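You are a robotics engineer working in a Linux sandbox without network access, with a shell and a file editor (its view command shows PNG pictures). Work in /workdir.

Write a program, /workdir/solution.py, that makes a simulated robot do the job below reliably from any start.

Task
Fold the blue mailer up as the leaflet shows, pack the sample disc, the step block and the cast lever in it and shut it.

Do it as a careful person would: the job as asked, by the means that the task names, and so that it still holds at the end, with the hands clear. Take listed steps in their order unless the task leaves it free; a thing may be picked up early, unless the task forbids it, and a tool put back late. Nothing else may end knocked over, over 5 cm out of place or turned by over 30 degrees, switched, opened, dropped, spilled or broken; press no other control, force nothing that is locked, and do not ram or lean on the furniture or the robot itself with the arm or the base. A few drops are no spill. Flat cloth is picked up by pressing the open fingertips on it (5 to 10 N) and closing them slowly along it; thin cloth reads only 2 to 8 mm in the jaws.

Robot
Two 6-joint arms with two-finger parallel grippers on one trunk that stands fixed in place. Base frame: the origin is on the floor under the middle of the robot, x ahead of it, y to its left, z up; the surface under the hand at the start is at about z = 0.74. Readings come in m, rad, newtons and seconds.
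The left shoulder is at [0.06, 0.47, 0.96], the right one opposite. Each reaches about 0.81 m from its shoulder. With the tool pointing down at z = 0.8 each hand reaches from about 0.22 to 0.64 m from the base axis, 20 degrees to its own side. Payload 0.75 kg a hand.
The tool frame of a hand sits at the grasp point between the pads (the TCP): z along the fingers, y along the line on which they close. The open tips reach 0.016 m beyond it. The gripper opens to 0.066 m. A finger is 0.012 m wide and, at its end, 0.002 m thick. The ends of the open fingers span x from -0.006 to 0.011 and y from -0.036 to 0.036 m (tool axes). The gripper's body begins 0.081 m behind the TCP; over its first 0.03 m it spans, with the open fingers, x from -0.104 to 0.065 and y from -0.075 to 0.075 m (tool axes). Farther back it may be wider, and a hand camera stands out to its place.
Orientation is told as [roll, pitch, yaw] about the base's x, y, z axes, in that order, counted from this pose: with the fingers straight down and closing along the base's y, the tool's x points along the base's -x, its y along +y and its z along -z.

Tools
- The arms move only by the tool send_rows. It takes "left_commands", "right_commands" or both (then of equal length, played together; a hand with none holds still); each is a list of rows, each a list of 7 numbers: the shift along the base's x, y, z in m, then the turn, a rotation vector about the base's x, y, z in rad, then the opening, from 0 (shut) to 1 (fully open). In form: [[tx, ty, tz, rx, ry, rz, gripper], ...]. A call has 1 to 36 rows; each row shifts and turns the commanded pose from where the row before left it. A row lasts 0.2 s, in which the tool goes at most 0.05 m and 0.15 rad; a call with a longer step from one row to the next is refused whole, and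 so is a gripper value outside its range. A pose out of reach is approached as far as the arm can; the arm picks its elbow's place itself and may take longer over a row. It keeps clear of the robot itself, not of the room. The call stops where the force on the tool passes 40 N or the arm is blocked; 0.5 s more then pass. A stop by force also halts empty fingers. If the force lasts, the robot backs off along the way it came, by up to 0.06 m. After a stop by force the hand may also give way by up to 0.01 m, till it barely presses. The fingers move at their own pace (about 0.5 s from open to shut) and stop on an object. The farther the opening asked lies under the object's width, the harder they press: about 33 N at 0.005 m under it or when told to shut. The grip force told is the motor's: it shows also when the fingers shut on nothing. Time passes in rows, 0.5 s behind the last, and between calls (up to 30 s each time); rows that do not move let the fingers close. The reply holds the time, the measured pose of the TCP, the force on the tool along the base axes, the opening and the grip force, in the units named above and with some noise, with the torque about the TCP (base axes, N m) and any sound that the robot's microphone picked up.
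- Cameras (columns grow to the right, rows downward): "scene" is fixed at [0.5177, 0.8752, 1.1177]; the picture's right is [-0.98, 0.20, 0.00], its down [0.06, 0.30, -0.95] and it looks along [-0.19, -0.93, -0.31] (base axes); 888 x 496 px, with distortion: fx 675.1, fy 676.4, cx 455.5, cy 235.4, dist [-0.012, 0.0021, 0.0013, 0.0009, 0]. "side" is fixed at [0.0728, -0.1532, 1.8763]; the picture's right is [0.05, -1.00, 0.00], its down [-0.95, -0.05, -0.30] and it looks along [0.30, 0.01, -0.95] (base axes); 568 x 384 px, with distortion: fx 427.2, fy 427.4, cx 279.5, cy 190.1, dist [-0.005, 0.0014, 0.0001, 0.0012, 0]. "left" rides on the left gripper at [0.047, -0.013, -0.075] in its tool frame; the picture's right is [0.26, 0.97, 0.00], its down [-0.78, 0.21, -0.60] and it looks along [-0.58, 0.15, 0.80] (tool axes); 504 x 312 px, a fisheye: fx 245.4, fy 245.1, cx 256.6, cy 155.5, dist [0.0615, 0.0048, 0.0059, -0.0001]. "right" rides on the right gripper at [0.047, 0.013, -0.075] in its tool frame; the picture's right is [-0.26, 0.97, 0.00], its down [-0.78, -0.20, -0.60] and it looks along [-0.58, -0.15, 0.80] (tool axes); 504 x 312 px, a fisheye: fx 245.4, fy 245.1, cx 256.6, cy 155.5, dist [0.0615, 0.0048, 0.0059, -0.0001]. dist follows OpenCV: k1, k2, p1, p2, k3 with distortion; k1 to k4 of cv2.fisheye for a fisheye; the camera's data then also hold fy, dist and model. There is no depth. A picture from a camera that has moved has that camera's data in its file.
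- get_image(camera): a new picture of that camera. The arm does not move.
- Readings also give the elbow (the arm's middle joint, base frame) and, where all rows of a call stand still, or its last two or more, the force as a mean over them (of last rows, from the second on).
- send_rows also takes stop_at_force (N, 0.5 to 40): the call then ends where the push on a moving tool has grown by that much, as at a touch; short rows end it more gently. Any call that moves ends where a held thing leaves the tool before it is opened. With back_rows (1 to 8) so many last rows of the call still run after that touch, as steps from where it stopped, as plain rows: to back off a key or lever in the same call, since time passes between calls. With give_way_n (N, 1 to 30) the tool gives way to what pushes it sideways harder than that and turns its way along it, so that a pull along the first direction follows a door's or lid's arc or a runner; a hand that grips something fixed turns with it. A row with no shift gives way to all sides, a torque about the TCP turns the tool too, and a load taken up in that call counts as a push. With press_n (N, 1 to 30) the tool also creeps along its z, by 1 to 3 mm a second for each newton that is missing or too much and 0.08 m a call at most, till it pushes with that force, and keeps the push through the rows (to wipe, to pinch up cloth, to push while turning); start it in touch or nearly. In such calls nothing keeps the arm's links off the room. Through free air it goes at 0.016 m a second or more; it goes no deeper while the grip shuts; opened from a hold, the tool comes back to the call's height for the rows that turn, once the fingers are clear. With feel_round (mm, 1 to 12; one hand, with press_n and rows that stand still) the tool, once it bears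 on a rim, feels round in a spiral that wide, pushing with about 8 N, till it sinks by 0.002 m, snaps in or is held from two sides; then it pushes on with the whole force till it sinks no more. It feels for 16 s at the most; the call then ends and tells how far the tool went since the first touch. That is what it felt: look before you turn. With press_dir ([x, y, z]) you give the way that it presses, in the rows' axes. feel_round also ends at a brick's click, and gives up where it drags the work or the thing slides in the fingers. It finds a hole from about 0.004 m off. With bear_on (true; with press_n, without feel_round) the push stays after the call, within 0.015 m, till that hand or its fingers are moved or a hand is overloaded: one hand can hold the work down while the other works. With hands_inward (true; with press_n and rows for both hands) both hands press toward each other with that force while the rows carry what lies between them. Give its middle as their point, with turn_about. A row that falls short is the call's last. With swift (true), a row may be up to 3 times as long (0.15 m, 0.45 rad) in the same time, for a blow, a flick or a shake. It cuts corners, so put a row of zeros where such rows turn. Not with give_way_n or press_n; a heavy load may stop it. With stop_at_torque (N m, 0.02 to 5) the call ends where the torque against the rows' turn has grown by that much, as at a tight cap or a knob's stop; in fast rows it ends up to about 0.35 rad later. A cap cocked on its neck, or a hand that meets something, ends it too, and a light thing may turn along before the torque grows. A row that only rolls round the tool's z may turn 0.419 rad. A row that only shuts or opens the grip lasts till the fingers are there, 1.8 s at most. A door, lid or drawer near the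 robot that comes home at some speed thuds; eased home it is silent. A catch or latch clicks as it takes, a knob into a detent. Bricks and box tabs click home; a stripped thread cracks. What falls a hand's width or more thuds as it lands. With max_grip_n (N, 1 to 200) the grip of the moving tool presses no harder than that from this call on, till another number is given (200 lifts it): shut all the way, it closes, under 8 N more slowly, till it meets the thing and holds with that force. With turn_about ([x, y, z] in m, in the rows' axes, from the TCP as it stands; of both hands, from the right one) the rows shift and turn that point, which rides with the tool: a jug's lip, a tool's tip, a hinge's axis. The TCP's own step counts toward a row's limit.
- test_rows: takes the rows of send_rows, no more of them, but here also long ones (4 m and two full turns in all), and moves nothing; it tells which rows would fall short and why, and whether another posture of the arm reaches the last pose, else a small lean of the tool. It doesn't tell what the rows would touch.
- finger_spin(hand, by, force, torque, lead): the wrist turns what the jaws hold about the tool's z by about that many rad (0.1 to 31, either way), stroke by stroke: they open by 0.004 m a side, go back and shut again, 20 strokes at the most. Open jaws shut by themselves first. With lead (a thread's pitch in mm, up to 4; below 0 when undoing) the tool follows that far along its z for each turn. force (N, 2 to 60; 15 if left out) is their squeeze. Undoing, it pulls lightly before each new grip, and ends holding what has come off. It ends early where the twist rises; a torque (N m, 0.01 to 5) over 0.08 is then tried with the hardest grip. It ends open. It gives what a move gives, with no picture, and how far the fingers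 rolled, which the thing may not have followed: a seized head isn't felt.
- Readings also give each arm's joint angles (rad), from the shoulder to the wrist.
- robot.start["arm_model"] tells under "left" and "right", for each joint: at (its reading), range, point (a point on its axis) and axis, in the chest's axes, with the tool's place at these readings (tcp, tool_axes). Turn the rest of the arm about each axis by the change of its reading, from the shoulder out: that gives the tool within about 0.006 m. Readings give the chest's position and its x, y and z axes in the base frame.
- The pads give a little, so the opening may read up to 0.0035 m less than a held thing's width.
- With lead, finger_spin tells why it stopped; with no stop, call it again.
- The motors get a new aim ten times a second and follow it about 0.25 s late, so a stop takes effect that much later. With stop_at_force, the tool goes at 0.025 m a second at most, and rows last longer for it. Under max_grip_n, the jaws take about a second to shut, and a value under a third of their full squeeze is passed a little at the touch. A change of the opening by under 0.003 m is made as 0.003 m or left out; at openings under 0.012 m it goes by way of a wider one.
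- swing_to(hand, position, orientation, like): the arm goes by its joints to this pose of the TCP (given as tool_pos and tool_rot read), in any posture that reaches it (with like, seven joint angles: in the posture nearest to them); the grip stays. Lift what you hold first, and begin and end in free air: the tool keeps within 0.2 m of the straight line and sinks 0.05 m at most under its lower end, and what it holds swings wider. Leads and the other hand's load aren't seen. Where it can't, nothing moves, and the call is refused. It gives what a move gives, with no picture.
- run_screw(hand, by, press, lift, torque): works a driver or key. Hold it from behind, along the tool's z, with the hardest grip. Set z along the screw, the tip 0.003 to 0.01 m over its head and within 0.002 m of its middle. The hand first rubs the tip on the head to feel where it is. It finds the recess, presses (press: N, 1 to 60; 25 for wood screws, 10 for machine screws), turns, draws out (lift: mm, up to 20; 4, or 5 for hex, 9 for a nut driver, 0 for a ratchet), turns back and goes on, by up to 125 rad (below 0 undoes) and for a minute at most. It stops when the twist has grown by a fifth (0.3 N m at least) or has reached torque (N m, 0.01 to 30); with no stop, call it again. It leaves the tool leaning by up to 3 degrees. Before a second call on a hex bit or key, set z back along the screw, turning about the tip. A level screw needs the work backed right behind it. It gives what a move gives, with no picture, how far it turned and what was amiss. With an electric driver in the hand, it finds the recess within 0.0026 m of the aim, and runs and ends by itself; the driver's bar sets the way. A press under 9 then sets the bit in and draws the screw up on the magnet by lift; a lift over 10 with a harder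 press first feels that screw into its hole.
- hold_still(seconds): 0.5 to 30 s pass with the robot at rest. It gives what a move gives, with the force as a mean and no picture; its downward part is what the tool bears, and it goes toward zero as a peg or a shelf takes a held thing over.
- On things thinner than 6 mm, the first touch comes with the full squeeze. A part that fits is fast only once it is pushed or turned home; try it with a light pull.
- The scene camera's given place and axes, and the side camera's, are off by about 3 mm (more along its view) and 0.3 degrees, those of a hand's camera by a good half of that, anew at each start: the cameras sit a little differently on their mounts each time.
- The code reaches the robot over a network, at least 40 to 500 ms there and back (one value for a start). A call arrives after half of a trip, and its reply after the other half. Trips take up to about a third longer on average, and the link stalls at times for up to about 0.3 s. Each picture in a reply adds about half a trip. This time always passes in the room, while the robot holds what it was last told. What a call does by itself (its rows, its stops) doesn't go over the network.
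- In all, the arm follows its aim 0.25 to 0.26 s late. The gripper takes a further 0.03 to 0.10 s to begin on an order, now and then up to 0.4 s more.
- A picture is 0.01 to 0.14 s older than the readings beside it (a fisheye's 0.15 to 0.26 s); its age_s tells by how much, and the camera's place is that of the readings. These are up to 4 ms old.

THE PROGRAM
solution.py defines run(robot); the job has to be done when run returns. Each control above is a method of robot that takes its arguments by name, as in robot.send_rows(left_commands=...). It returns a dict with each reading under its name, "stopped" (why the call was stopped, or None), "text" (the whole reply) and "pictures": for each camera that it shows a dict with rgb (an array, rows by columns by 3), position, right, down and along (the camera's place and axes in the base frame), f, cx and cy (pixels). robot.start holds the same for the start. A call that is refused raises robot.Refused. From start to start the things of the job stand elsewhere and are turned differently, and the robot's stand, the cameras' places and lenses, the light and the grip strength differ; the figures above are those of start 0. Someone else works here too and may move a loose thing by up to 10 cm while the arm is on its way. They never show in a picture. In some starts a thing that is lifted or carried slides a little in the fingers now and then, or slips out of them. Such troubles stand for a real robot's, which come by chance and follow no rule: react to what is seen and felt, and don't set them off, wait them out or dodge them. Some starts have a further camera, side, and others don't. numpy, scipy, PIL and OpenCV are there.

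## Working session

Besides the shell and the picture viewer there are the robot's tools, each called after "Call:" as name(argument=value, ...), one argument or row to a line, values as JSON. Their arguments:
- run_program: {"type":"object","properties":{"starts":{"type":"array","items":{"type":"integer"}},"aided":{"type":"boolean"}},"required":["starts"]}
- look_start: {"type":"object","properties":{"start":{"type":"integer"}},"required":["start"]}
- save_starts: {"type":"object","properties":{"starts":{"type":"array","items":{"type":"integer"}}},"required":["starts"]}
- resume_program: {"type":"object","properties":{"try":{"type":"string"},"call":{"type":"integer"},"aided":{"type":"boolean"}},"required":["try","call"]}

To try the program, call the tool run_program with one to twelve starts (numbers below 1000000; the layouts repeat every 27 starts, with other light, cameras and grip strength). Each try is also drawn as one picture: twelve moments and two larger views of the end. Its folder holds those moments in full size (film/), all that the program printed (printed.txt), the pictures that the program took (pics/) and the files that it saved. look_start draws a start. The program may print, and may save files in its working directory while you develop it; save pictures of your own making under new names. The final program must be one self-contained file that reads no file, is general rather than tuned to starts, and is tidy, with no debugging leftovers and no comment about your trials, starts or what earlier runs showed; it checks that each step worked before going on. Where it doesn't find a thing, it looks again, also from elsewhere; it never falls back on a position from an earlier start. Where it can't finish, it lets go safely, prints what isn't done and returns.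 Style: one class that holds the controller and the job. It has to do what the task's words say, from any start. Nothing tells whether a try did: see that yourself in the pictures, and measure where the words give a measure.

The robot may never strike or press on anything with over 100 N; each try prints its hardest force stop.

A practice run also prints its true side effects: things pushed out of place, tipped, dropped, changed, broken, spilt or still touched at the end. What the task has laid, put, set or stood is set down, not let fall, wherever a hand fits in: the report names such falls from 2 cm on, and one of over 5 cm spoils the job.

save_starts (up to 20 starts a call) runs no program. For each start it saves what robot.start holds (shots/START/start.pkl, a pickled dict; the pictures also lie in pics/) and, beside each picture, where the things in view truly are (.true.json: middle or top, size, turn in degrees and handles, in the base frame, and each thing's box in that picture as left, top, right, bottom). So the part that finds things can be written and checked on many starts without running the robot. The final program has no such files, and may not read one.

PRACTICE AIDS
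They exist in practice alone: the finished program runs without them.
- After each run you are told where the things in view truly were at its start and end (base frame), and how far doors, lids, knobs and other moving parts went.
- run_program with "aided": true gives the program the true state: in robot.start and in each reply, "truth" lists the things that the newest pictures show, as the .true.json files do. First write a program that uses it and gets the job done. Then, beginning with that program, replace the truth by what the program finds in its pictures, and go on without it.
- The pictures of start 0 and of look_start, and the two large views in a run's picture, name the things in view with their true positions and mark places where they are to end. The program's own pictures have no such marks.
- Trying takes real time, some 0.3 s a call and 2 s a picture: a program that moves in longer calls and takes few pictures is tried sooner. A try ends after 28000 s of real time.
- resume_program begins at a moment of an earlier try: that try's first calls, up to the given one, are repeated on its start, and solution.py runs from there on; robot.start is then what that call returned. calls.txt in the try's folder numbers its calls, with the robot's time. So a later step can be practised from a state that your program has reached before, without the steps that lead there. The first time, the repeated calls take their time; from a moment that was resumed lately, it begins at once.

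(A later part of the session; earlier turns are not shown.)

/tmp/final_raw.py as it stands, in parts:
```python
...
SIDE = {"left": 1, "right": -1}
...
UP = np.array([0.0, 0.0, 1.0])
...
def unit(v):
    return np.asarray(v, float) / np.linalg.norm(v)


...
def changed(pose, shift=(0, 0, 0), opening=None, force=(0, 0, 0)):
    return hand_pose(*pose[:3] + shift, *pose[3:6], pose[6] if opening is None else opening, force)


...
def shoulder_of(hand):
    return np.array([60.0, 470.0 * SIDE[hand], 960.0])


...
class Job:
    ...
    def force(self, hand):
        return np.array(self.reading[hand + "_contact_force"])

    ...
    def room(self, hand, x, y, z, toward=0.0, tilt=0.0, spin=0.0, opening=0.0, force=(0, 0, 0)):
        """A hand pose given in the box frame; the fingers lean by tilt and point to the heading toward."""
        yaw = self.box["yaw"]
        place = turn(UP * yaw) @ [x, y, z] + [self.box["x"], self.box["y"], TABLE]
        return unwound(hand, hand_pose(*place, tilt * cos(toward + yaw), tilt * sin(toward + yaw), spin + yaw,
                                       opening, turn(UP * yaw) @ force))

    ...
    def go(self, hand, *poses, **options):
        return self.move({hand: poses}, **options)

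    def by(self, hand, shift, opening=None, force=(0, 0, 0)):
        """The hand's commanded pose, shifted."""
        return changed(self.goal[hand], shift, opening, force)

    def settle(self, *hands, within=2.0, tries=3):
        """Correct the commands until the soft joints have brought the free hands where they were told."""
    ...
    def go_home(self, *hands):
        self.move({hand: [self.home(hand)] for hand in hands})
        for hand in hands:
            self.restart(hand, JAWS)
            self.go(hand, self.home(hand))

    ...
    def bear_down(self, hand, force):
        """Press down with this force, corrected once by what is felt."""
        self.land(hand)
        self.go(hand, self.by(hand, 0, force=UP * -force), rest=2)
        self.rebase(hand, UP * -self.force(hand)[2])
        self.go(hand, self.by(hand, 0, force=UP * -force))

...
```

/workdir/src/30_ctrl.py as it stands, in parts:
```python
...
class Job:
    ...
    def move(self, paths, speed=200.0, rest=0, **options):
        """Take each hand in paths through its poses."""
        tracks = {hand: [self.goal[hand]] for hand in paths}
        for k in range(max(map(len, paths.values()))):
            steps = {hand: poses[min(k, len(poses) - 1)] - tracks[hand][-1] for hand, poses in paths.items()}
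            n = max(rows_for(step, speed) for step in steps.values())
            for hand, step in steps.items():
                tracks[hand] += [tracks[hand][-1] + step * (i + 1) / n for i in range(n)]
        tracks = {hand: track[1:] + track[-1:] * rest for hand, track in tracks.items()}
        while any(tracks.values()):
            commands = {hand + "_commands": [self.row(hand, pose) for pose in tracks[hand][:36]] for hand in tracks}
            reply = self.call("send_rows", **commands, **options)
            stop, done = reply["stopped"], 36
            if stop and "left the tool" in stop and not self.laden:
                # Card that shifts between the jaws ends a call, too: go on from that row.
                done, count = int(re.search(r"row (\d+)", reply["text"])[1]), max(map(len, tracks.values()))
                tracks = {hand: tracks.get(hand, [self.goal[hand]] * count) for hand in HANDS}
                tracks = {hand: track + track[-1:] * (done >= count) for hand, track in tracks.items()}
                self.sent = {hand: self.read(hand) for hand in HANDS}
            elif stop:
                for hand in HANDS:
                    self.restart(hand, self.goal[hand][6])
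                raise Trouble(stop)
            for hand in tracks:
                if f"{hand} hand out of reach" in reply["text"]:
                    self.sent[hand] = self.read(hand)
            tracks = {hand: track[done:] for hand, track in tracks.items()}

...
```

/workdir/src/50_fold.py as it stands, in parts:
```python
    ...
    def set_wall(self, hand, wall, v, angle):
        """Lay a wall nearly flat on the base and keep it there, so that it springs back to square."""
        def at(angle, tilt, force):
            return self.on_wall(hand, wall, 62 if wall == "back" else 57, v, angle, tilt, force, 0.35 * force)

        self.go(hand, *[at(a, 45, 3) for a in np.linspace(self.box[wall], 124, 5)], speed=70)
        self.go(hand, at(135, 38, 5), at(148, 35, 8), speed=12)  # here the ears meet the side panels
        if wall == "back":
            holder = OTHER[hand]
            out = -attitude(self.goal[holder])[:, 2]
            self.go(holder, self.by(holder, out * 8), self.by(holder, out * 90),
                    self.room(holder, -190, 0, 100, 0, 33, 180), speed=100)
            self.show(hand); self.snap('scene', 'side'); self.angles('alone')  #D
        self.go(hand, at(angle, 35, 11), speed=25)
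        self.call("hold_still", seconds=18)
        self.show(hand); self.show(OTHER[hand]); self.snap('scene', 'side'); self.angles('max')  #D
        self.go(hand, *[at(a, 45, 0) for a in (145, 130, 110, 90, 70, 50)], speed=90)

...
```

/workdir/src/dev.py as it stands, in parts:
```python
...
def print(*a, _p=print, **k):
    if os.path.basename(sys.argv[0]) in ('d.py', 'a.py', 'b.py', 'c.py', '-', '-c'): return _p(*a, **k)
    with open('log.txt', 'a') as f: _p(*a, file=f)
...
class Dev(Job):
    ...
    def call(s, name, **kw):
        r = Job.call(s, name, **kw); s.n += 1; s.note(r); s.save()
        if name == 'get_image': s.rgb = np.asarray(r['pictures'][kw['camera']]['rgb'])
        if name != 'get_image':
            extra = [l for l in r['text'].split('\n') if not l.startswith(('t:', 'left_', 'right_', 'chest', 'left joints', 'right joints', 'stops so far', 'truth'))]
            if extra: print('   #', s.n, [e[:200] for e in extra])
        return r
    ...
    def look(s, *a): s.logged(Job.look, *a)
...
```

```bash
cd /workdir && for r in runs/098_* runs/092_* runs/088_*; do echo $r; grep -v "head pan" $r/log.txt | awk '/table r/{p=1} /wall held|alone| max TRUE/{if(p) exit} p' | grep -E "slid r|lift r|TRUE| l at|stopped" | cut -c1-130 | head -12; done | head -150
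```

```text
runs/098_start1017
176 slid r at [-103.2   37.3   19.7] err [-1.6 -1.   0.4] F [ 8.2  4.4 -5.5] w 66.0
   # 178 ['stopped in row 6 (left hand): the force on the tool passed its limit at 40 N (the readings are from after the stop); th
raising the front wall: stopped in row 6 (left hand): the force on the tool passed its limit at 40 N (the readings are from after 
213 slid r at [-103.3   33.1   19.5] err [-0.8 -6.3  0.5] F [ 6.8  6.9 -3.3] w 66.0
215 lift r at [-51.3  47.1  79.4] err [20.5 14.   8.8] F [ 2.5 -1.7 -0.1] w 65.6
215  TRUE (378,60,84.0) front=12 tilt 0
215  l at [22.2 25.9  3.2] err [ 0.6 -3.3 -0.1] F [ -5.4   0.3 -11. ] w 0.0
230  l at [17.6 26.5  3.2] err [ 3.1 -5.3 -0.1] F [ -1.7   0.7 -13. ] w 0.0
runs/098_start1020
176 slid r at [-102.6   38.3   20.7] err [-1.8  0.5 -0.3] F [ 8.6  4.2 -2.8] w 66.0
178 lift r at [-51.1  43.2  81.1] err [20.   4.8  9.3] F [ 2.6 -0.9  0.2] w 66.0
178  TRUE (377,41,83.0) front=17 tilt 0
178  l at [23.5 26.9  2.6] err [ 3.5 -4.3 -0.3] F [ -6.9   0.7 -13.6] w 0.0
193  l at [16.2 30.9  2.4] err [ 3.3 -4.4 -0.5] F [ -2.2   0.9 -14.9] w 0.0
runs/098_start1021
164 slid r at [-104.    30.9   20.8] err [-3.4 -8.7  0.1] F [11.   6.4 -6. ] w 66.0
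166 lift r at [-51.2  45.1  81.3] err [21.2 14.2  9.4] F [ 2.6 -1.3 -0.2] w 66.0
166  TRUE (375,44,82.0) front=18 tilt 0
166  l at [23.2 27.   4.1] err [ 2.9 -4.2 -0.4] F [ -6.2  -1.1 -14.6] w 0.0
181  l at [16.4 30.5  4. ] err [ 2.7 -4.6 -0.5] F [ -3.4  -2.5 -17.2] w 0.0
runs/098_start2012
164 slid r at [-101.3   42.9   20.4] err [-0.8  1.5  0.1] F [10.8  3.  -8.6] w 65.9
166 lift r at [-55.7  49.7  77.3] err [14.   6.9  5.7] F [ 2.9 -2.1 -0.7] w 65.9
166  TRUE (368,39,80.0) front=19 tilt 0
166  l at [21.8 27.2  2.2] err [ 0.7 -3.2 -0.3] F [ -4.9   0.8 -13.1] w 0.0
181  l at [18.7 29.7  2.1] err [ 0.1 -3.3 -0.4] F [ -2.5  -1.4 -14.4] w 0.0
runs/098_start2022
176 slid r at [-99.8  41.8  20. ] err [ 0.3  2.4 -0.2] F [12.2  2.  -9.4] w 66.0
178 lift r at [-51.8  44.2  78.5] err [16.5  2.4  7.4] F [ 2.1 -0.6 -0.8] w 65.9
178  TRUE (374,44,81.0) front=16 tilt 0
178  l at [23.4 26.9  1.4] err [ 2.  -5.  -0.3] F [ -6.6   1.1 -12.7] w 0.0
193  l at [16.7 31.2  1.3] err [ 1.9 -5.  -0.4] F [ -2.1  -1.7 -14.1] w 0.0
runs/098_start2026
186 slid r at [-100.6   34.6   20.7] err [-2.6 -3.  -0.1] F [10.7  4.3 -6.1] w 66.1
188 lift r at [-50.1  45.9  81.1] err [19.  11.3  9.3] F [ 2.6 -1.7 -0.5] w 66.1
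188  TRUE (379,51,83.0) front=13 tilt 0
188  l at [20.8 25.8  3.4] err [ 1.2 -4.5 -0.4] F [ -4.3   1.1 -10.7] w 0.0
203  l at [13.3 27.4  3.2] err [ 2.7 -6.1 -0.6] F [ -3.7  -0.1 -13.1] w 0.0
runs/092_start122
161 slid r at [-102.1   42.1   20.2] err [-1.4  0.8  0.2] F [ 8.6  6.  -6.2] w 66.0
163 lift r at [-55.1  48.5  78.9] err [15.4  6.4  7.6] F [ 3.3 -2.   0.2] w 65.6
163  TRUE (368,40,80.0) front=18 tilt 0
163  l at [22.3 25.7  2.1] err [ 1.1 -3.2 -0.5] F [ -6.3  -2.3 -13.9] w 0.0
178  l at [17.2 28.3  2.1] err [ 0.3 -3.9 -0.5] F [ -3.2  -2.  -15.7] w 0.0
runs/092_start150
141 slid r at [-100.3   42.7   19.4] err [0.6 2.4 0.2] F [ 7.2  3.7 -4.7] w 66.0
143 lift r at [-53.8  47.7  78.6] err [14.9  5.   8.1] F [ 2.8 -1.6 -0.4] w 66.0
143  TRUE (378,53,83.0)  tilt 0
143  l at [15.6 28.7  3.5] err [-4.2 -1.7  0.2] F [-4.3  0.2 -6.9] w 0.0
160 slid r at [-95.6  47.5  19.7] err [4.5 6.9 0.4] F [ 7.   2.2 -3.5] w 66.0
162 lift r at [-51.1  45.9  80.7] err [12.9 -1.6 10. ] F [ 3.1 -1.2 -0.7] w 66.0
162  TRUE (380,64,83.0)  tilt 0
162  l at [10.2 31.1  3.2] err [-4.4 -0.9  0. ] F [-2.7  0.1 -5.3] w 0.0
177 slid r at [-97.2  48.2  19.4] err [3.  8.9 0.4] F [ 5.4  3.5 -4.4] w 66.0
179 lift r at [-53.2  46.3  78.2] err [12.4 -2.   7.7] F [ 3.3 -1.3 -0.4] w 66.0
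179  TRUE (383,75,83.0)  tilt 0
179  l at [-2.1 32.5  3.2] err [-4.3 -0.7 -0.1] F [-3.1  1.  -4.9] w 0.0
runs/092_start178
209 slid r at [-104.3   28.4   20.4] err [-6.5 -9.   0.1] F [  9.6   5.7 -11.8] w 66.0
   # 211 ['stopped in row 13 (left hand): the force on the tool passed its limit at 40 N (the readings are from after the stop); t
raising the front wall: stopped in row 13 (left hand): the force on the tool passed its limit at 40 N (the readings are from after
244 slid r at [-94.2  51.9  20.4] err [ 6.4 11.2  0.2] F [0.1 3.1 2.7] w 66.0
246 lift r at [-56.2  46.8  74.4] err [ 6.3 -5.2  2.9] F [ 6.  -2.7  2.9] w 66.0
246  TRUE (381,50,83.0) front=63 back=4 tilt 4
246  l at [19.9 28.6  5.2] err [-2.4 -3.   2.1] F [ -6.3  -3.5 -15.4] w 0.0
261  l at [20.5 30.6  2.5] err [-1.5 -2.4 -0.5] F [ -0.1  -0.  -12.3] w 0.0
runs/092_start38
177 slid r at [-100.9   44.9   19.2] err [ 0.6  6.8 -0.1] F [ 7.1  2.  -9.7] w 66.1
179 lift r at [-67.1  36.3  72.1] err [ 2.2 -8.6  1.8] F [ 9.3 -0.2 -4.1] w 66.1
179  TRUE (378,54,84.0) front=54 tilt 0
179  l at [20.5 27.   3. ] err [ 0.5 -3.  -0.2] F [ -9.4  -4.6 -15.9] w 0.0
194  l at [16.8 29.5  3. ] err [-0.  -3.2 -0.2] F [ -2.6  -1.5 -14.4] w 0.0
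runs/092_start66
160 slid r at [-100.4   42.1   20.6] err [1.3 0.7 0.3] F [ 9.1  4.1 -7.7] w 66.0
162 lift r at [-54.7  49.4  77.2] err [14.1  7.2  5.5] F [ 3.  -0.9 -0.9] w 65.8
162  TRUE (378,62,82.0) front=11 tilt 0
162  l at [23.3 25.3  2.1] err [ 1.2 -4.7 -0.2] F [ -4.1  -0.2 -10.5] w 0.0
   # 179 ['stopped in row 5 (right hand): the force on the tool passed its limit at 40 N (the readings are from after the stop); t
raising the front wall: stopped in row 5 (right hand): the force on the tool passed its limit at 40 N (the readings are from after
210  l at [22.9 27.2  2.3] err [ 2.3 -4.1 -0.4] F [ -2.2  -0.9 -14.1] w 0.0
runs/092_start94
186 slid r at [-101.9   45.1   20.2] err [-1.5  5.3 -0.2] F [ 8.   4.3 -4.9] w 66.0
188 lift r at [-56.6  48.4  76.2] err [13.7  3.4  4.9] F [ 2.9 -2.  -0.2] w 66.0
188  TRUE (385,53,83.0) front=13 tilt 0
188  l at [21.9 27.5  2.1] err [-0.1 -4.  -0.2] F [-3.8  0.  -8.6] w 0.0
203  l at [14.5 29.5  1.8] err [ 0.6 -5.3 -0.4] F [ -3.4  -1.1 -14.5] w 0.0
runs/088_start0
212 slid r at [-102.9   37.8   19.5] err [-1.7 -4.   0. ] F [ 7.5  4.3 -1.1] w 66.0
213 lift r at [-53.6  48.1  78.1] err [17.7 10.3  7.5] F [ 3.2 -0.6  0.2] w 66.0
213  TRUE (372,46,79.0) front=12 tilt 0
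213  l at [18.5 28.1  1.5] err [-1.3 -2.6 -0.2] F [ -5.3  -1.1 -10.3] w 0.0
226  l at [11.7 28.5  1.1] err [ 0.7 -4.3 -0.6] F [ -4.1  -0.5 -15. ] w 0.0
runs/088_start10
189 slid r at [-102.    40.8   20. ] err [-0.9  0.1  0.1] F [10.1  4.6 -6.9] w 65.9
   # 190 ['stopped in row 5 (left hand): the force on the tool passed its limit at 40 N (the readings are from after the stop); th
raising the front wall: stopped in row 5 (left hand): the force on the tool passed its limit at 40 N (the readings are from after 
222 slid r at [-103.1   36.8   19.9] err [-1.6 -3.5  0.5] F [ 5.1  6.1 -0.5] w 65.9
223 lift r at [-55.2  50.   75.2] err [16.3 13.1  4.1] F [ 3.4 -2.1 -1.5] w 65.9
223  TRUE (382,58,82.0) front=17 tilt 0
223  l at [20.9 28.4  3.3] err [-2.3 -3.7  0.2] F [-4.2 -0.3 -9.4] w 0.0
   # 234 ['stopped in row 12 (left hand): the force on the tool passed its limit at 40 N (the readings are from after the stop); t
raising the front wall: stopped in row 12 (left hand): the force on the tool passed its limit at 40 N (the readings are from after
   # 263 ['stopped in row 12 (left hand): the force on the tool passed its limit at 40 N (the readings are from after the stop); t
raising the front wall: stopped in row 12 (left hand): the force on the tool passed its limit at 40 N (the readings are from after
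runs/088_start5
180 slid r at [-103.1   40.1   19.6] err [-2.7  0.2 -0.4] F [ 9.5  3.7 -9.4] w 66.1
   # 181 ['stopped in row 5 (left hand): the force on the tool passed its limit at 40 N (the readings are from after the stop); th
raising the front wall: stopped in row 5 (left hand): the force on the tool passed its limit at 40 N (the readings are from after 
220 slid r at [-100.8   39.9   19.5] err [-1.2  1.9 -0.6] F [10.   3.1 -6.2] w 66.1
221 lift r at [-53.3  46.8  77.3] err [16.   6.9  6.6] F [ 4.1 -1.3  0.1] w 66.1
221  TRUE (389,57,82.0) front=15 tilt 0
221  l at [21.1 24.5  1.8] err [ 0.5 -4.9 -0.3] F [ -5.2  -0.5 -12.6] w 0.0
234  l at [12.4 28.3  1.7] err [ 1.1 -5.1 -0.4] F [ -2.8  -0.7 -14.3] w 0.0
runs/088_start7
173 slid r at [-103.7   27.3   18.8] err [ -4.1 -11.5   0. ] F [12.1  3.5 -5.5] w 66.1
174 lift r at [-49.5  44.3  81.3] err [22.7 17.  11.4] F [ 3.3 -1.1 -0.7] w 66.1
174  TRUE (388,52,85.0) front=12 tilt 0
174  l at [19.1 27.5  2.6] err [-2.8 -2.9  0.2] F [-3.2 -0.7 -9.3] w 0.0
187  l at [13.9 28.5  2.2] err [-0.9 -4.3 -0.3] F [ -2.   -1.4 -12.3] w 0.0
runs/088_start8
182 slid r at [-99.   42.9  22.4] err [0.6 3.6 0.6] F [ 9.3  3.4 -3.8] w 66.0
183 lift r at [-51.7  46.   82.7] err [15.7  3.1  9.2] F [ 3.6 -1.5 -0.2] w 65.8
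183  TRUE (372,42,80.0) front=14 tilt 0
183  l at [20.4 24.9  2.9] err [-0.7 -4.2 -0.4] F [ -4.5  -0.4 -10.2] w 0.0
196  l at [13.2 28.8  3.1] err [-0.1 -4.5 -0.2] F [ -3.2  -1.  -14.3] w 0.0
runs/088_start9
176 slid r at [-104.5   37.6   21.9] err [-4.  -3.  -0.3] F [10.8  1.9 -7.5] w 65.9
177 lift r at [-55.2  49.3  80.7] err [17.8 11.7  7.7] F [ 3.1 -1.9 -0.8] w 65.9
177  TRUE (375,39,80.0) front=17 tilt 0
177  l at [21.3 26.8  2.1] err [ 0.5 -3.8 -0.5] F [ -5.8  -1.7 -10.8] w 0.0
190  l at [16.8 29.1  1.9] err [ 1.7 -4.7 -0.6] F [ -3.   -0.1 -13.8] w 0.0
```

```bash
cd /workdir && ls -d runs/*start1 runs/*start28 2>/dev/null; ls -d runs/* | sed 's/.*start//' | sort -n | uniq -c | awk '{printf "%s(%s) ", $2, $1}'; echo; grep -v "head pan" runs/100_start1000/log.txt | head -48 | cut -c1-170; cat mk.sh; for r in runs/099_*; do echo $r $(awk '{print $4}' $r/calls.txt | tr '\n' ' ' | sed 's/get_image get_image get_image/L/g; s/send_rows/./g; s/get_image/g/g; s/hold_still/H/g; s/ //g' | cut -c1-290); done
```

```text
runs/081_start1
runs/082_start1
runs/085_start1
0(11) 1(3) 2(1) 3(2) 4(3) 5(5) 6(1) 7(1) 8(1) 9(1) 10(5) 17(5) 20(75) 38(1) 41(1) 66(1) 94(1) 122(1) 150(1) 178(1) 1000(2) 1001(1) 1002(1) 1003(1) 1017(2) 1018(1) 1020(2) 1021(2) 1022(1) 1023(1) 1024(1) 1025(1) 2012(1) 2022(1) 2026(1) 
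survey 2432 0.93 (297,-75,33.1)  {'left': array([ 0.3, -0.6,  0.6, -3.2, -1.7, -3. ]), 'right': array([-0.5,  0.3, -0.3, -0.4,  2.1, -2.1])}
 34  TRUE (299,-71,33.0)  tilt 0
==== MARK finding the blank 34 t 56.6
found 41 | disc 0.93 (288,278,0) d(1,-5,0) | lever 0.89 (456,-334,65) d(-3,-4,1) | block 0.66 (614,70,150) d(-3,-8,-3)
spy 43 | lever 0.90 (456,-336,65) d(-3,-6,1)
 48 lever r at [  -7.8 -303.9    3.9] err [1.2 1.5 0.9] F [-0.5  0.8 -4.7] w 29.7
clearing the table: stopped in row 14 (right hand): the held thing left the tool; the commanded pose is now the measured one
==== TROUBLE 50
found 63 | disc 0.94 (288,276,0) d(1,-7,0) | lever 0.92 (440,-392,130) d(-4,-5,-1) | block 0.65 (614,70,150) d(-3,-8,-3)
spy 65 | lever 0.90 (438,-392,130) d(-6,-5,-1)
 69 lever r at [ -55.1 -341.6    3.2] err [-0.5  0.9  0.2] F [ 0.7 -0.6 -3.4] w 29.5
 78 set r at [ -88.3 -377.7    2.7] err [0. 0. 0.] F [  3.8  -2.5 -14.8] w 29.5
spy 85 | disc 0.96 (290,280,0) d(3,-3,0)
 90 disc l at [188.2 300.9   2.8] err [ 0.4 -0.6 -0.2] F [ 0.2 -0.2 -2.1] w 48.5
 98 set l at [394.8 356.9   3.6] err [0. 0. 0.] F [  4.9  -2.2 -14.6] w 48.5
spy 105 | block 0.81 (630,62,150) d(13,-16,-3)
115 drawn l at [364.9 103.9  20.2] err [-1.4  0.   1.1] F [-2.9  3.2  2.9] w 0.0
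spy 118 | block 0.93 (560,170,150) d(4,-11,-2)
spy 120 | block 0.82 (570,168,150) d(14,-13,-2)
129 drawn l at [364.7 115.7  16.9] err [-1.7 -1.7 -2. ] F [-2.1  3.   1.2] w 0.0
spy 132 | block 0.94 (530,224,150) d(2,-8,1)
137 block l at [359.5 122.8   3.9] err [ 1.  -0.8  0.9] F [-0.2  1.8 -3.6] w 29.3
145 set l at [309.  413.6   3.9] err [0. 0. 0.] F [  4.1  -2.9 -13.7] w 29.3
==== MARK clearing the table 150 t 227.2
151 look (297,-75,33.1)  [670 0.96 x1] d(-2.3,-4.3,0.1) 
159  l at [191.4 210.2   3.6] err [ 0.3 -0.8  2.6] F [ 0.3  6.  -9.9] w 0.0
159  r at [119.6  -9.3   1.8] err [-1.9 -5.9  0.8] F [ 5.6  3.3 -8.1] w 0.0
164 look (330,75,58.7)  [669 0.95 x1] d(-1.4,-3.9,-0.3) 
172  l at [105.6  -8.4   3.7] err [-3.2  0.9  2.7] F [-2.4 -3.  -9.2] w 0.0
172  r at [ -55.  -173.4    1.5] err [-5.9 -3.2  0.5] F [ 6.8 -3.9 -8.9] w 0.0
177 look (367,41,80.3)  [689 0.96 x1] d(-0.3,-3.9,-0.7) 
188 bears l at [19.8 26.8  3.4] err [-0.1 -0.1  0. ] F [ -3.6  -4.2 -14. ] w 0.0
189 look (368,41,80.5)  [423 0.96 x1] d(-0.3,-3.4,-0.5) 
199 table r at [-107.2   23.1   19.6] err [0. 0. 0.] F [ 7.8 -4.1 -9.1] w 66.0
200 slid r at [-94.3  59.4  19.9] err [ 5.  18.   0.2] F [ 2.8  2.1 -3.2] w 66.0
   slip [ 8.6 34.4 -1. ]
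202 lift r at [-54.3  47.2  77.2] err [  8.4 -12.2   6.2] F [ 2.5 -0.1  0. ] w 66.0
202  TRUE (369,52,79.0)  tilt 0
202  l at [10.  34.2  3.5] err [-10.3   6.3   0.1] F [-1.4 -1.4 -7.7] w 0.0
208 look (369,49,78.3)  [417 0.96 x1] d(-0.4,-3.4,-0.7) 
216 table r at [-110.2   22.4   19.4] err [0. 0. 0.] F [ 15.9  -5.9 -18.5] w 66.0
217 slid r at [-94.7  63.6  19.5] err [ 7.5 20.1  0.1] F [ 1.2  0.9 -1.8] w 66.0
   slip [ 8.1 38.6 -1.4]
219 lift r at [-53.4  47.2  81.5] err [  9.7 -16.4  10.9] F [ 2.5 -0.7 -1.1] w 66.0
219  TRUE (370,59,77.0)  tilt 0
219  l at [ 0.8 33.6  3.6] err [-10.5   5.7   0.2] F [  0.5   1.5 -10. ] w 0.0
225 look (369,55,76.3)  [417 0.97 x1] d(-0.5,-3.6,-0.7) 
233 table r at [-111.2   24.9   19.3] err [0. 0. 0.] F [ 11.8  -4.1 -14. ] w 66.0
#!/bin/bash
cat /workdir/src/[0-9]*.py /workdir/src/dev.py - > /workdir/solution.py
python3 -m py_compile /workdir/solution.py
runs/099_start1000 ...L.g.g.g.g.g.g...g.g.g.g.g.g...gg.L.g.............gg.L.g.....................g....................g...........g.g.........g..................L..........L..........L..........L.........L..............L..............L...............L.......L...L..........L.........L..............L.........
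runs/099_start1001 ...L.g.g.g.g.g.g...g.g.g.g.g.g...gg.L.g....................g....................g..............g.................L..........L.........L.........L..............L......H......L......................................L.....L.........L........H.....L............L..........L...H...L......H....L..
runs/099_start1002 ...L.g.g.g.g.g.g...g.g.g.g.g.g...gg.L.g...................g...............gg.L.g..............gg.L.g....................g..................L.........L..........L.........L..........L.........L.............L..............L......H......L....................................L.....L........L...
runs/099_start1003 ...L.g.g.g.g.g.g...g.g.g.g.g.g...gg.L.g...................g..................g..................L........L..........L.........L........L..............L......H......L....................................L.....L.........L......H.....L.............L..........L.....H...L......H....L.....L......
runs/099_start1024 ...L.g.g.g.g.g.g...g.g.g.g.g.g...gg.L.g.................g....................g.........g.................L..........L..........L..........L........L...............L......H......L....................................L.....L.......L.......H.....L................L..........L...H...L.....H....L
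runs/099_start1025 ...L.g.g.g.g.g.g...g.g.g.g.g.g...gg.L.g..................g...................L..........L..........L.........L........L...............L...............L......H......L.....................................L.....L.........L........H.....L............L.........L...H...L......H....L.....L.......
```

```bash
cd /workdir && sed -i "s/'stops so far', 'truth'))/'stops so far', 'truth', 'head pan'))/" src/dev.py && grep -n "look" runs/098_start1020/log.txt | head -6 | cut -c1-100; cat > /tmp/exp1.py <<'EOF'
def run(robot):
    j=Dev(robot,(RUN,CALL))
    try:
        def test(hand, x, y, toward, tilt, spin, press, tag, pull=12):
            pose = j.room(hand, x, y, 12, toward, tilt, spin)
            j.go(hand, changed(pose, UP*60), pose); j.settle(hand); j.bear_down(hand, press)
            p0 = j.pose(hand)[:3]; f0 = -j.force(hand)
            way = unit(np.cross(UP, p0 - shoulder_of(hand))); way *= np.sign(way[1]) * SIDE[hand]*-1
            j.go(hand, j.by(hand, 0, force=UP*-press + way*pull/2), j.by(hand, 0, force=UP*-press + way*pull), speed=25, rest=3)
            f = -j.force(hand); d = j.pose(hand)[:3] - p0
            print(tag, hand, 'tilt', tilt, 'F0', f0, 'F', f, 'along', round(f@way,1), 'moved', round(d@way,1), 'mu', round(f@way/-f[2],2))
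            j.go(hand, changed(j.pose(hand), UP*3, 0)); j.go(hand, j.by(hand, UP*60))
        test('right', -190, 30, 0, 20, -90, 12, 'table')
        test('right', -190, 30, 0, 45, -90, 12, 'table')
        j.go_home('right')
        for tilt in (45, 30, 15):
            test('left', 20, 30, 180, tilt, -90, 14, 'card')
            j.look()
        j.go_home('left')
    except Exception:
        import traceback; print(traceback.format_exc())
EOF
sed 's/RUN,CALL/"100_start1000",179/' /tmp/exp1.py | ./mk.sh
```

```text
17:115 look (248,3,5.9)  [676 0.98 x1] d(0.2,2.6,-0.1) 
20:128 look (332,76,32.8)  [804 0.96 x1] d(-0.1,3.4,0.8) 
23:141 look (330,78,58.7)  [686 0.94 x1] d(0.1,2.7,0.7) 
26:154 look (370,39,82.7)  [715 0.95 x1] d(0.2,3.6,-0.3) 
27:165 look (372,37,82.8)  [453 0.96 x1] d(-0.4,3.5,-0.2) 
34:184 look (377,43,82.9) front=17 [403 0.96 x1] d(-0.4,3.2,-0.1) 
```

Call:
resume_program(
  try="100_start1000",
  call=179,
  aided=true,
)

```text
start 1000: the program ran to its end; ended at 359 s after 78 calls; force stops 0; side effects: labbox left inner is still touched; picture: runs/101_start1000/film.png
truly, at the start (base frame, m): blue mailer middle [0.299, -0.071, 0.741], turned -57.0 degrees; sample disc middle [0.287, 0.283, 0.748], turned 29.0 degrees; blue mailer inside top [0.302, -0.069, 0.743], turned -57.0 degrees; step block middle [0.617, 0.078, 0.748], turned -27.0 degrees; cast lever middle [0.459, -0.33, 0.748], turned 64.0 degrees; blue mailer right wall top middle [0.393, -0.214, 0.741], turned to 0.0 degrees (shut 90.0, open 0.0); blue mailer right outer wall middle [0.372, -0.182, 0.741], turned to 0.0 degrees (shut 90.0, open 0.0); blue mailer right inner wall middle [0.413, -0.245, 0.741], turned to 0.0 degrees (shut 90.0,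 open 0.0); blue mailer right front ear middle [0.287, -0.226, 0.741], turned to -0.0 degrees (shut 90.0, open 0.0); blue mailer right back ear middle [0.445, -0.121, 0.741], turned to 0.0 degrees (shut 90.0, open 0.0); blue mailer left back ear middle [0.31, 0.083, 0.741], turned to 0.0 degrees (shut 90.0, open 0.0); blue mailer left lid wing middle [0.396, 0.128, 0.741], turned to 0.0 degrees (shut 90.0, open 0.0); blue mailer front wall middle [0.219, -0.124, 0.741], turned to 0.0 degrees (shut 90.0, open 0.0); blue mailer left outer wall middle [0.226, 0.04, 0.741], turned to 0.0 degrees (shut 90.0, open 0.0); blue mailer left wall top middle [0.205, 0.071, 0.741], turned to 0.0 degrees (shut 90.0, open 0.0); blue mailer back wall middle [0.379, -0.018, 0.741], turned to -0.0 degrees (shut 90.0, open 0.0)
truly, at the end (base frame, m): blue mailer middle [0.332, 0.012, 0.741], turned -11.0 degrees; sample disc middle [0.428, 0.446, 0.748], turned 30.0 degrees; blue mailer inside top [0.333, 0.016, 0.743], turned -11.0 degrees; step block middle [0.326, 0.445, 0.748], turned -1.0 degrees; cast lever middle [0.434, -0.435, 0.748], turned 1.0 degrees; blue mailer tuck flap middle [0.385, 0.288, 0.741], turned to 0.0 degrees (shut 90.0, open 0.0); blue mailer left lid wing middle [0.257, 0.22, 0.742], turned to 0.2 degrees (shut 90.0, open 0.0); blue mailer lid middle [0.368, 0.199, 0.742], turned to -0.0 degrees (shut 90.0, open 0.0); blue mailer right lid wing middle [0.479, 0.178, 0.742], turned to 0.2 degrees (shut 90.0, open 0.0); blue mailer left back ear middle [0.229, 0.128, 0.742], turned to 0.1 degrees (shut 90.0, open 0.0); blue mailer back wall middle [0.35, 0.106, 0.742], turned to 0.0 degrees (shut 90.0, open 0.0); blue mailer right front ear middle [0.435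, -0.104, 0.742], turned to 0.2 degrees (shut 90.0, open 0.0); blue mailer front wall middle [0.314, -0.082, 0.742], turned to 0.1 degrees (shut 90.0, open 0.0); blue mailer right back ear middle [0.47, 0.082, 0.742], turned to 0.3 degrees (shut 90.0, open 0.0); leaflet middle [0.665, -0.473, 0.873], turned -83.0 degrees; blue mailer left front ear middle [0.194, -0.058, 0.742], turned to 0.2 degrees (shut 90.0, open 0.0)
truly, parts that move: blue mailer right wall top turns from 90 (shut) to 0 (open) degrees: 0 at the start, 0 to 0.1 on the way, 0 at the end; blue mailer right outer wall turns from 90 (shut) to 0 (open) degrees: 0 at the start, 0 to 0.2 on the way, 0.2 at the end; blue mailer right inner wall turns from 90 (shut) to 0 (open) degrees: 0 at the start, 0 to 0 on the way, 0 at the end; blue mailer right front ear turns from 90 (shut) to 0 (open) degrees: -0 at the start, -0 to 0.2 on the way, 0.2 at the end; blue mailer right back ear turns from 90 (shut) to 0 (open) degrees: 0 at the start, 0 to 0.3 on the way, 0.3 at the end; blue mailer left back ear turns from 90 (shut) to 0 (open) degrees: 0 at the start, 0 to 0.1 on the way, 0.1 at the end; blue mailer left lid wing turns from 90 (shut) to 0 (open) degrees: 0 at the start, 0 to 0.2 on the way, 0.2 at the end; blue mailer front wall turns from 90 (shut) to 0 (open) degrees: 0 at the start, 0 to 0.1 on the way, 0.1 at the end
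```

```bash
cd /workdir && grep -v bears runs/101_start1000/log.txt | cut -c1-170; sed 's/RUN,CALL/"098_start1020",156/' /tmp/exp1.py | ./mk.sh
```

```text
resumed; hands differ by [-0.   0.1 -0.1] [-0.3  0.  -0.1]
table right tilt 20 F0 [  5.5   5.2 -13. ] F [ -5.    7.7 -11.1] along 8.6 moved 3.0 mu 0.78
table right tilt 45 F0 [ 1.8  0.1 -1.1] F [-0.1  0.4 -1.3] along 0.3 moved 32.1 mu 0.25
card left tilt 45 F0 [ -0.1  -1.9 -17.8] F [ -1.5   1.5 -15. ] along 0.4 moved 43.3 mu 0.02
222 look (364,38,80.4)  [428 0.96 x1] d(-0.7,-3.2,-0.6) 
card left tilt 30 F0 [ 3.1 -4.1 -9. ] F [-2.  -2.8 -7.8] along 3.2 moved 30.5 mu 0.41
238 look (342,19,79.7)  [415 0.95 x1] d(-1.3,-3.3,-0.3) 
card left tilt 15 F0 [  2.2  -3.8 -16.1] F [-4.4 -2.6 -9.4] along 5.1 moved 21.6 mu 0.54
253 look (331,9,78.9)  [411 0.96 x1] d(-1.0,-3.2,-0.1) 
```

Call:
resume_program(
  try="098_start1020",
  call=156,
  aided=true,
)

```text
start 1020: the program ran to its end; ended at 310 s after 76 calls; force stops 0; side effects: labbox left inner is still touched; picture: runs/102_start1020/film.png
truly, at the start (base frame, m): blue mailer middle [0.251, 0.001, 0.741], turned -85.0 degrees; sample disc middle [0.585, 0.093, 0.748], turned 167.0 degrees; blue mailer inside top [0.255, 0.001, 0.743], turned -85.0 degrees; step block middle [0.534, 0.245, 0.748], turned -126.0 degrees; cast lever middle [0.438, -0.425, 0.748], turned -168.0 degrees; blue mailer right back ear middle [0.356, -0.113, 0.741], turned to 0.0 degrees (shut 90.0, open 0.0); blue mailer right lid wing middle [0.451, -0.095, 0.741], turned to 0.0 degrees (shut 90.0, open 0.0); blue mailer right wall top middle [0.266, -0.17, 0.741], turned to 0.0 degrees (shut 90.0, open 0.0); blue mailer right inner wall middle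 [0.269, -0.207, 0.741], turned to 0.0 degrees (shut 90.0, open 0.0); blue mailer right outer wall middle [0.263, -0.132, 0.741], turned to 0.0 degrees (shut 90.0, open 0.0); blue mailer left back ear middle [0.334, 0.131, 0.741], turned to 0.0 degrees (shut 90.0, open 0.0); blue mailer left lid wing middle [0.431, 0.13, 0.741], turned to 0.0 degrees (shut 90.0, open 0.0); blue mailer back wall middle [0.347, 0.009, 0.741], turned to -0.0 degrees (shut 90.0, open 0.0); blue mailer left wall top middle [0.236, 0.171, 0.741], turned to 0.0 degrees (shut 90.0, open 0.0); blue mailer left inner wall middle [0.233, 0.208, 0.741], turned to 0.0 degrees (shut 90.0, open 0.0); blue mailer left outer wall middle [0.239, 0.133, 0.741], turned to 0.0 degrees (shut 90.0, open 0.0)
truly, at the end (base frame, m): blue mailer middle [0.333, 0.001, 0.741], turned -10.0 degrees; sample disc middle [0.329, 0.435, 0.748], turned -13.0 degrees; blue mailer inside top [0.333, 0.005, 0.743], turned -10.0 degrees; step block middle [0.432, 0.435, 0.748], turned -1.0 degrees; cast lever middle [0.427, -0.443, 0.748], turned -178.0 degrees; blue mailer tuck flap middle [0.38, 0.279, 0.742], turned to 0.0 degrees (shut 90.0, open 0.0); blue mailer left lid wing middle [0.254, 0.209, 0.742], turned to 0.2 degrees (shut 90.0, open 0.0); blue mailer lid middle [0.365, 0.189, 0.741], turned to 0.0 degrees (shut 90.0, open 0.0); blue mailer right lid wing middle [0.476, 0.17, 0.742], turned to 0.2 degrees (shut 90.0, open 0.0); blue mailer back wall middle [0.349, 0.096, 0.741], turned to -0.0 degrees (shut 90.0, open 0.0); blue mailer left back ear middle [0.228, 0.116, 0.742], turned to 0.3 degrees (shut 90.0, open 0.0); blue mailer front wall middle [0.316, -0.093, 0.742], turned to 0.1 degrees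 (shut 90.0, open 0.0); blue mailer right front ear middle [0.437, -0.113, 0.742], turned to 0.2 degrees (shut 90.0, open 0.0); blue mailer right back ear middle [0.47, 0.074, 0.742], turned to 0.3 degrees (shut 90.0, open 0.0); blue mailer left front ear middle [0.196, -0.071, 0.742], turned to 0.2 degrees (shut 90.0, open 0.0); leaflet middle [0.682, -0.427, 0.873], turned -97.0 degrees
truly, parts that move: blue mailer right back ear turns from 90 (shut) to 0 (open) degrees: 0 at the start, 0 to 0.3 on the way, 0.3 at the end; blue mailer right lid wing turns from 90 (shut) to 0 (open) degrees: 0 at the start, 0 to 0.2 on the way, 0.2 at the end; blue mailer right wall top turns from 90 (shut) to 0 (open) degrees: 0 at the start, 0 to 0.2 on the way, 0.2 at the end; blue mailer right inner wall turns from 90 (shut) to 0 (open) degrees: 0 at the start, -0.1 to 0 on the way, -0.1 at the end; blue mailer right outer wall turns from 90 (shut) to 0 (open) degrees: 0 at the start, 0 to 0.2 on the way, 0.1 at the end; blue mailer left back ear turns from 90 (shut) to 0 (open) degrees: 0 at the start, 0 to 0.3 on the way, 0.3 at the end; blue mailer left lid wing turns from 90 (shut) to 0 (open) degrees: 0 at the start, 0 to 0.2 on the way, 0.2 at the end; blue mailer back wall turns from 90 (shut) to 0 (open) degrees: -0 at the start, -0 to 0.1 on the way, -0 at the end
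```

```bash
cd /workdir && grep -v bears runs/102_start1020/log.txt | cut -c1-170
```

```text
resumed; hands differ by [-0.3 -0.2 -0.3] [-0.2 -0.2 -0.4]
table right tilt 20 F0 [  7.2   9.6 -14.6] F [-1.7  1.9 -1. ] along 2.5 moved 17.3 mu 2.51
table right tilt 45 F0 [ 1.6  1.3 -4.2] F [ -2.8   9.5 -10.9] along 8.1 moved 12.0 mu 0.75
card left tilt 45 F0 [  1.7  -2.9 -10.7] F [ -3.9  -1.9 -10.8] along 4.3 moved 23.1 mu 0.4
198 look (350,22,81.7)  [472 0.96 x1] d(-0.3,3.1,0.7) 
card left tilt 30 F0 [  4.5  -7.1 -15.5] F [-5.4 -0.1 -6.9] along 4.6 moved 25.5 mu 0.67
213 look (333,7,80.9)  [447 0.94 x1] d(-0.4,2.4,-0.1) 
card left tilt 15 F0 [  1.7  -1.9 -14.7] F [ -8.   -1.9 -10.3] along 7.9 moved 14.7 mu 0.77
228 look (333,5,80.4)  [457 0.96 x1] d(-0.1,3.8,0.4) 
```

```bash
cd /workdir && grep -n 'self.hold("left"' src_bak*/*.py | cut -c1-140; grep -n -A12 "def hold" src_bak6/50_fold.py | head -40; grep -n "stopped in row" runs/09[238]_*/log.txt runs/088_*/log.txt runs/093*/printed.txt | grep -v "#" | cut -c1-150
```

```text
src_bak1/50_fold.py:129:        self.hold("left", 20, 30, 180, 35, -90, 14)
src_bak2/50_fold.py:132:        self.hold("left", 20, 30, 180, 35, -90, 14)
src_bak3/50_fold.py:141:        self.hold("left", 20, 30, 180, 35, -90, 14)
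src_bak4/50_fold.py:166:        self.hold("left", 20, 30, 180, 35, -90, 14)
src_bak5/50_fold.py:169:        self.hold("left", 20, 30, 180, 35, -90, 14)
src_bak6/50_fold.py:167:        self.hold("left", 20, 30, 180, 35, -90, 13)
23:    def hold(self, hand, x, y, toward, tilt, spin, force=11.0, above=100.0):
24-        """Press the base on the table with the shut fingertips."""
25-        pose = self.room(hand, x, y, 12, toward, tilt, spin)
26-        self.go(hand, changed(pose, UP * above), pose)
27-        self.settle(hand)
28-        self.bear_down(hand, force)
29-
30-    def bear_down(self, hand, force):
31-        self.land(hand)
32-        self.go(hand, self.by(hand, 0, force=UP * -force))
33-
34-    def lean(self, hand, toward, tilt, spin, force):
35-        """Lean the hand that holds the base about its fingertips."""
runs/092_start150/log.txt:173:packing the parts: stopped in row 2 (left hand): the held thing left the tool; the commanded pose is now the measured on
runs/092_start150/log.txt:186:packing the parts: stopped in row 1 (right hand): the held thing left the tool; the commanded pose is now the measured o
runs/092_start178/log.txt:40:raising the front wall: stopped in row 13 (left hand): the force on the tool passed its limit at 40 N (the readings are f
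runs/092_start38/log.txt:140:packing the parts: stopped in row 4 (left hand): the held thing left the tool; the commanded pose is now the measured one
runs/092_start66/log.txt:35:raising the front wall: stopped in row 5 (right hand): the force on the tool passed its limit at 40 N (the readings are fr
runs/092_start66/log.txt:146:packing the parts: stopped in row 2 (left hand): the held thing left the tool; the commanded pose is now the measured one
runs/098_start1017/log.txt:33:raising the front wall: stopped in row 6 (left hand): the force on the tool passed its limit at 40 N (the readings are f
runs/088_start10/log.txt:11:clearing the table: stopped in row 16 (left hand): the held thing left the tool; the commanded pose is now the measured on
runs/088_start10/log.txt:36:raising the front wall: stopped in row 5 (left hand): the force on the tool passed its limit at 40 N (the readings are fro
runs/088_start10/log.txt:49:raising the front wall: stopped in row 12 (left hand): the force on the tool passed its limit at 40 N (the readings are fr
runs/088_start10/log.txt:54:raising the front wall: stopped in row 12 (left hand): the force on the tool passed its limit at 40 N (the readings are fr
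runs/088_start5/log.txt:35:raising the front wall: stopped in row 5 (left hand): the force on the tool passed its limit at 40 N (the readings are from
runs/088_start8/log.txt:14:clearing the table: stopped in row 6 (left hand): the held thing left the tool; the commanded pose is now the measured one
runs/093_start1020/printed.txt:1:raising the front wall: stopped in row 5 (left hand): the force on the tool passed its limit at 40 N (the readings ar
runs/093_start1021/printed.txt:1:raising the front wall: stopped in row 5 (left hand): the force on the tool passed its limit at 40 N (the readings ar
runs/093_start1021/printed.txt:2:raising the front wall: stopped in row 8 (left hand): the force on the tool passed its limit at 40 N (the readings ar
```

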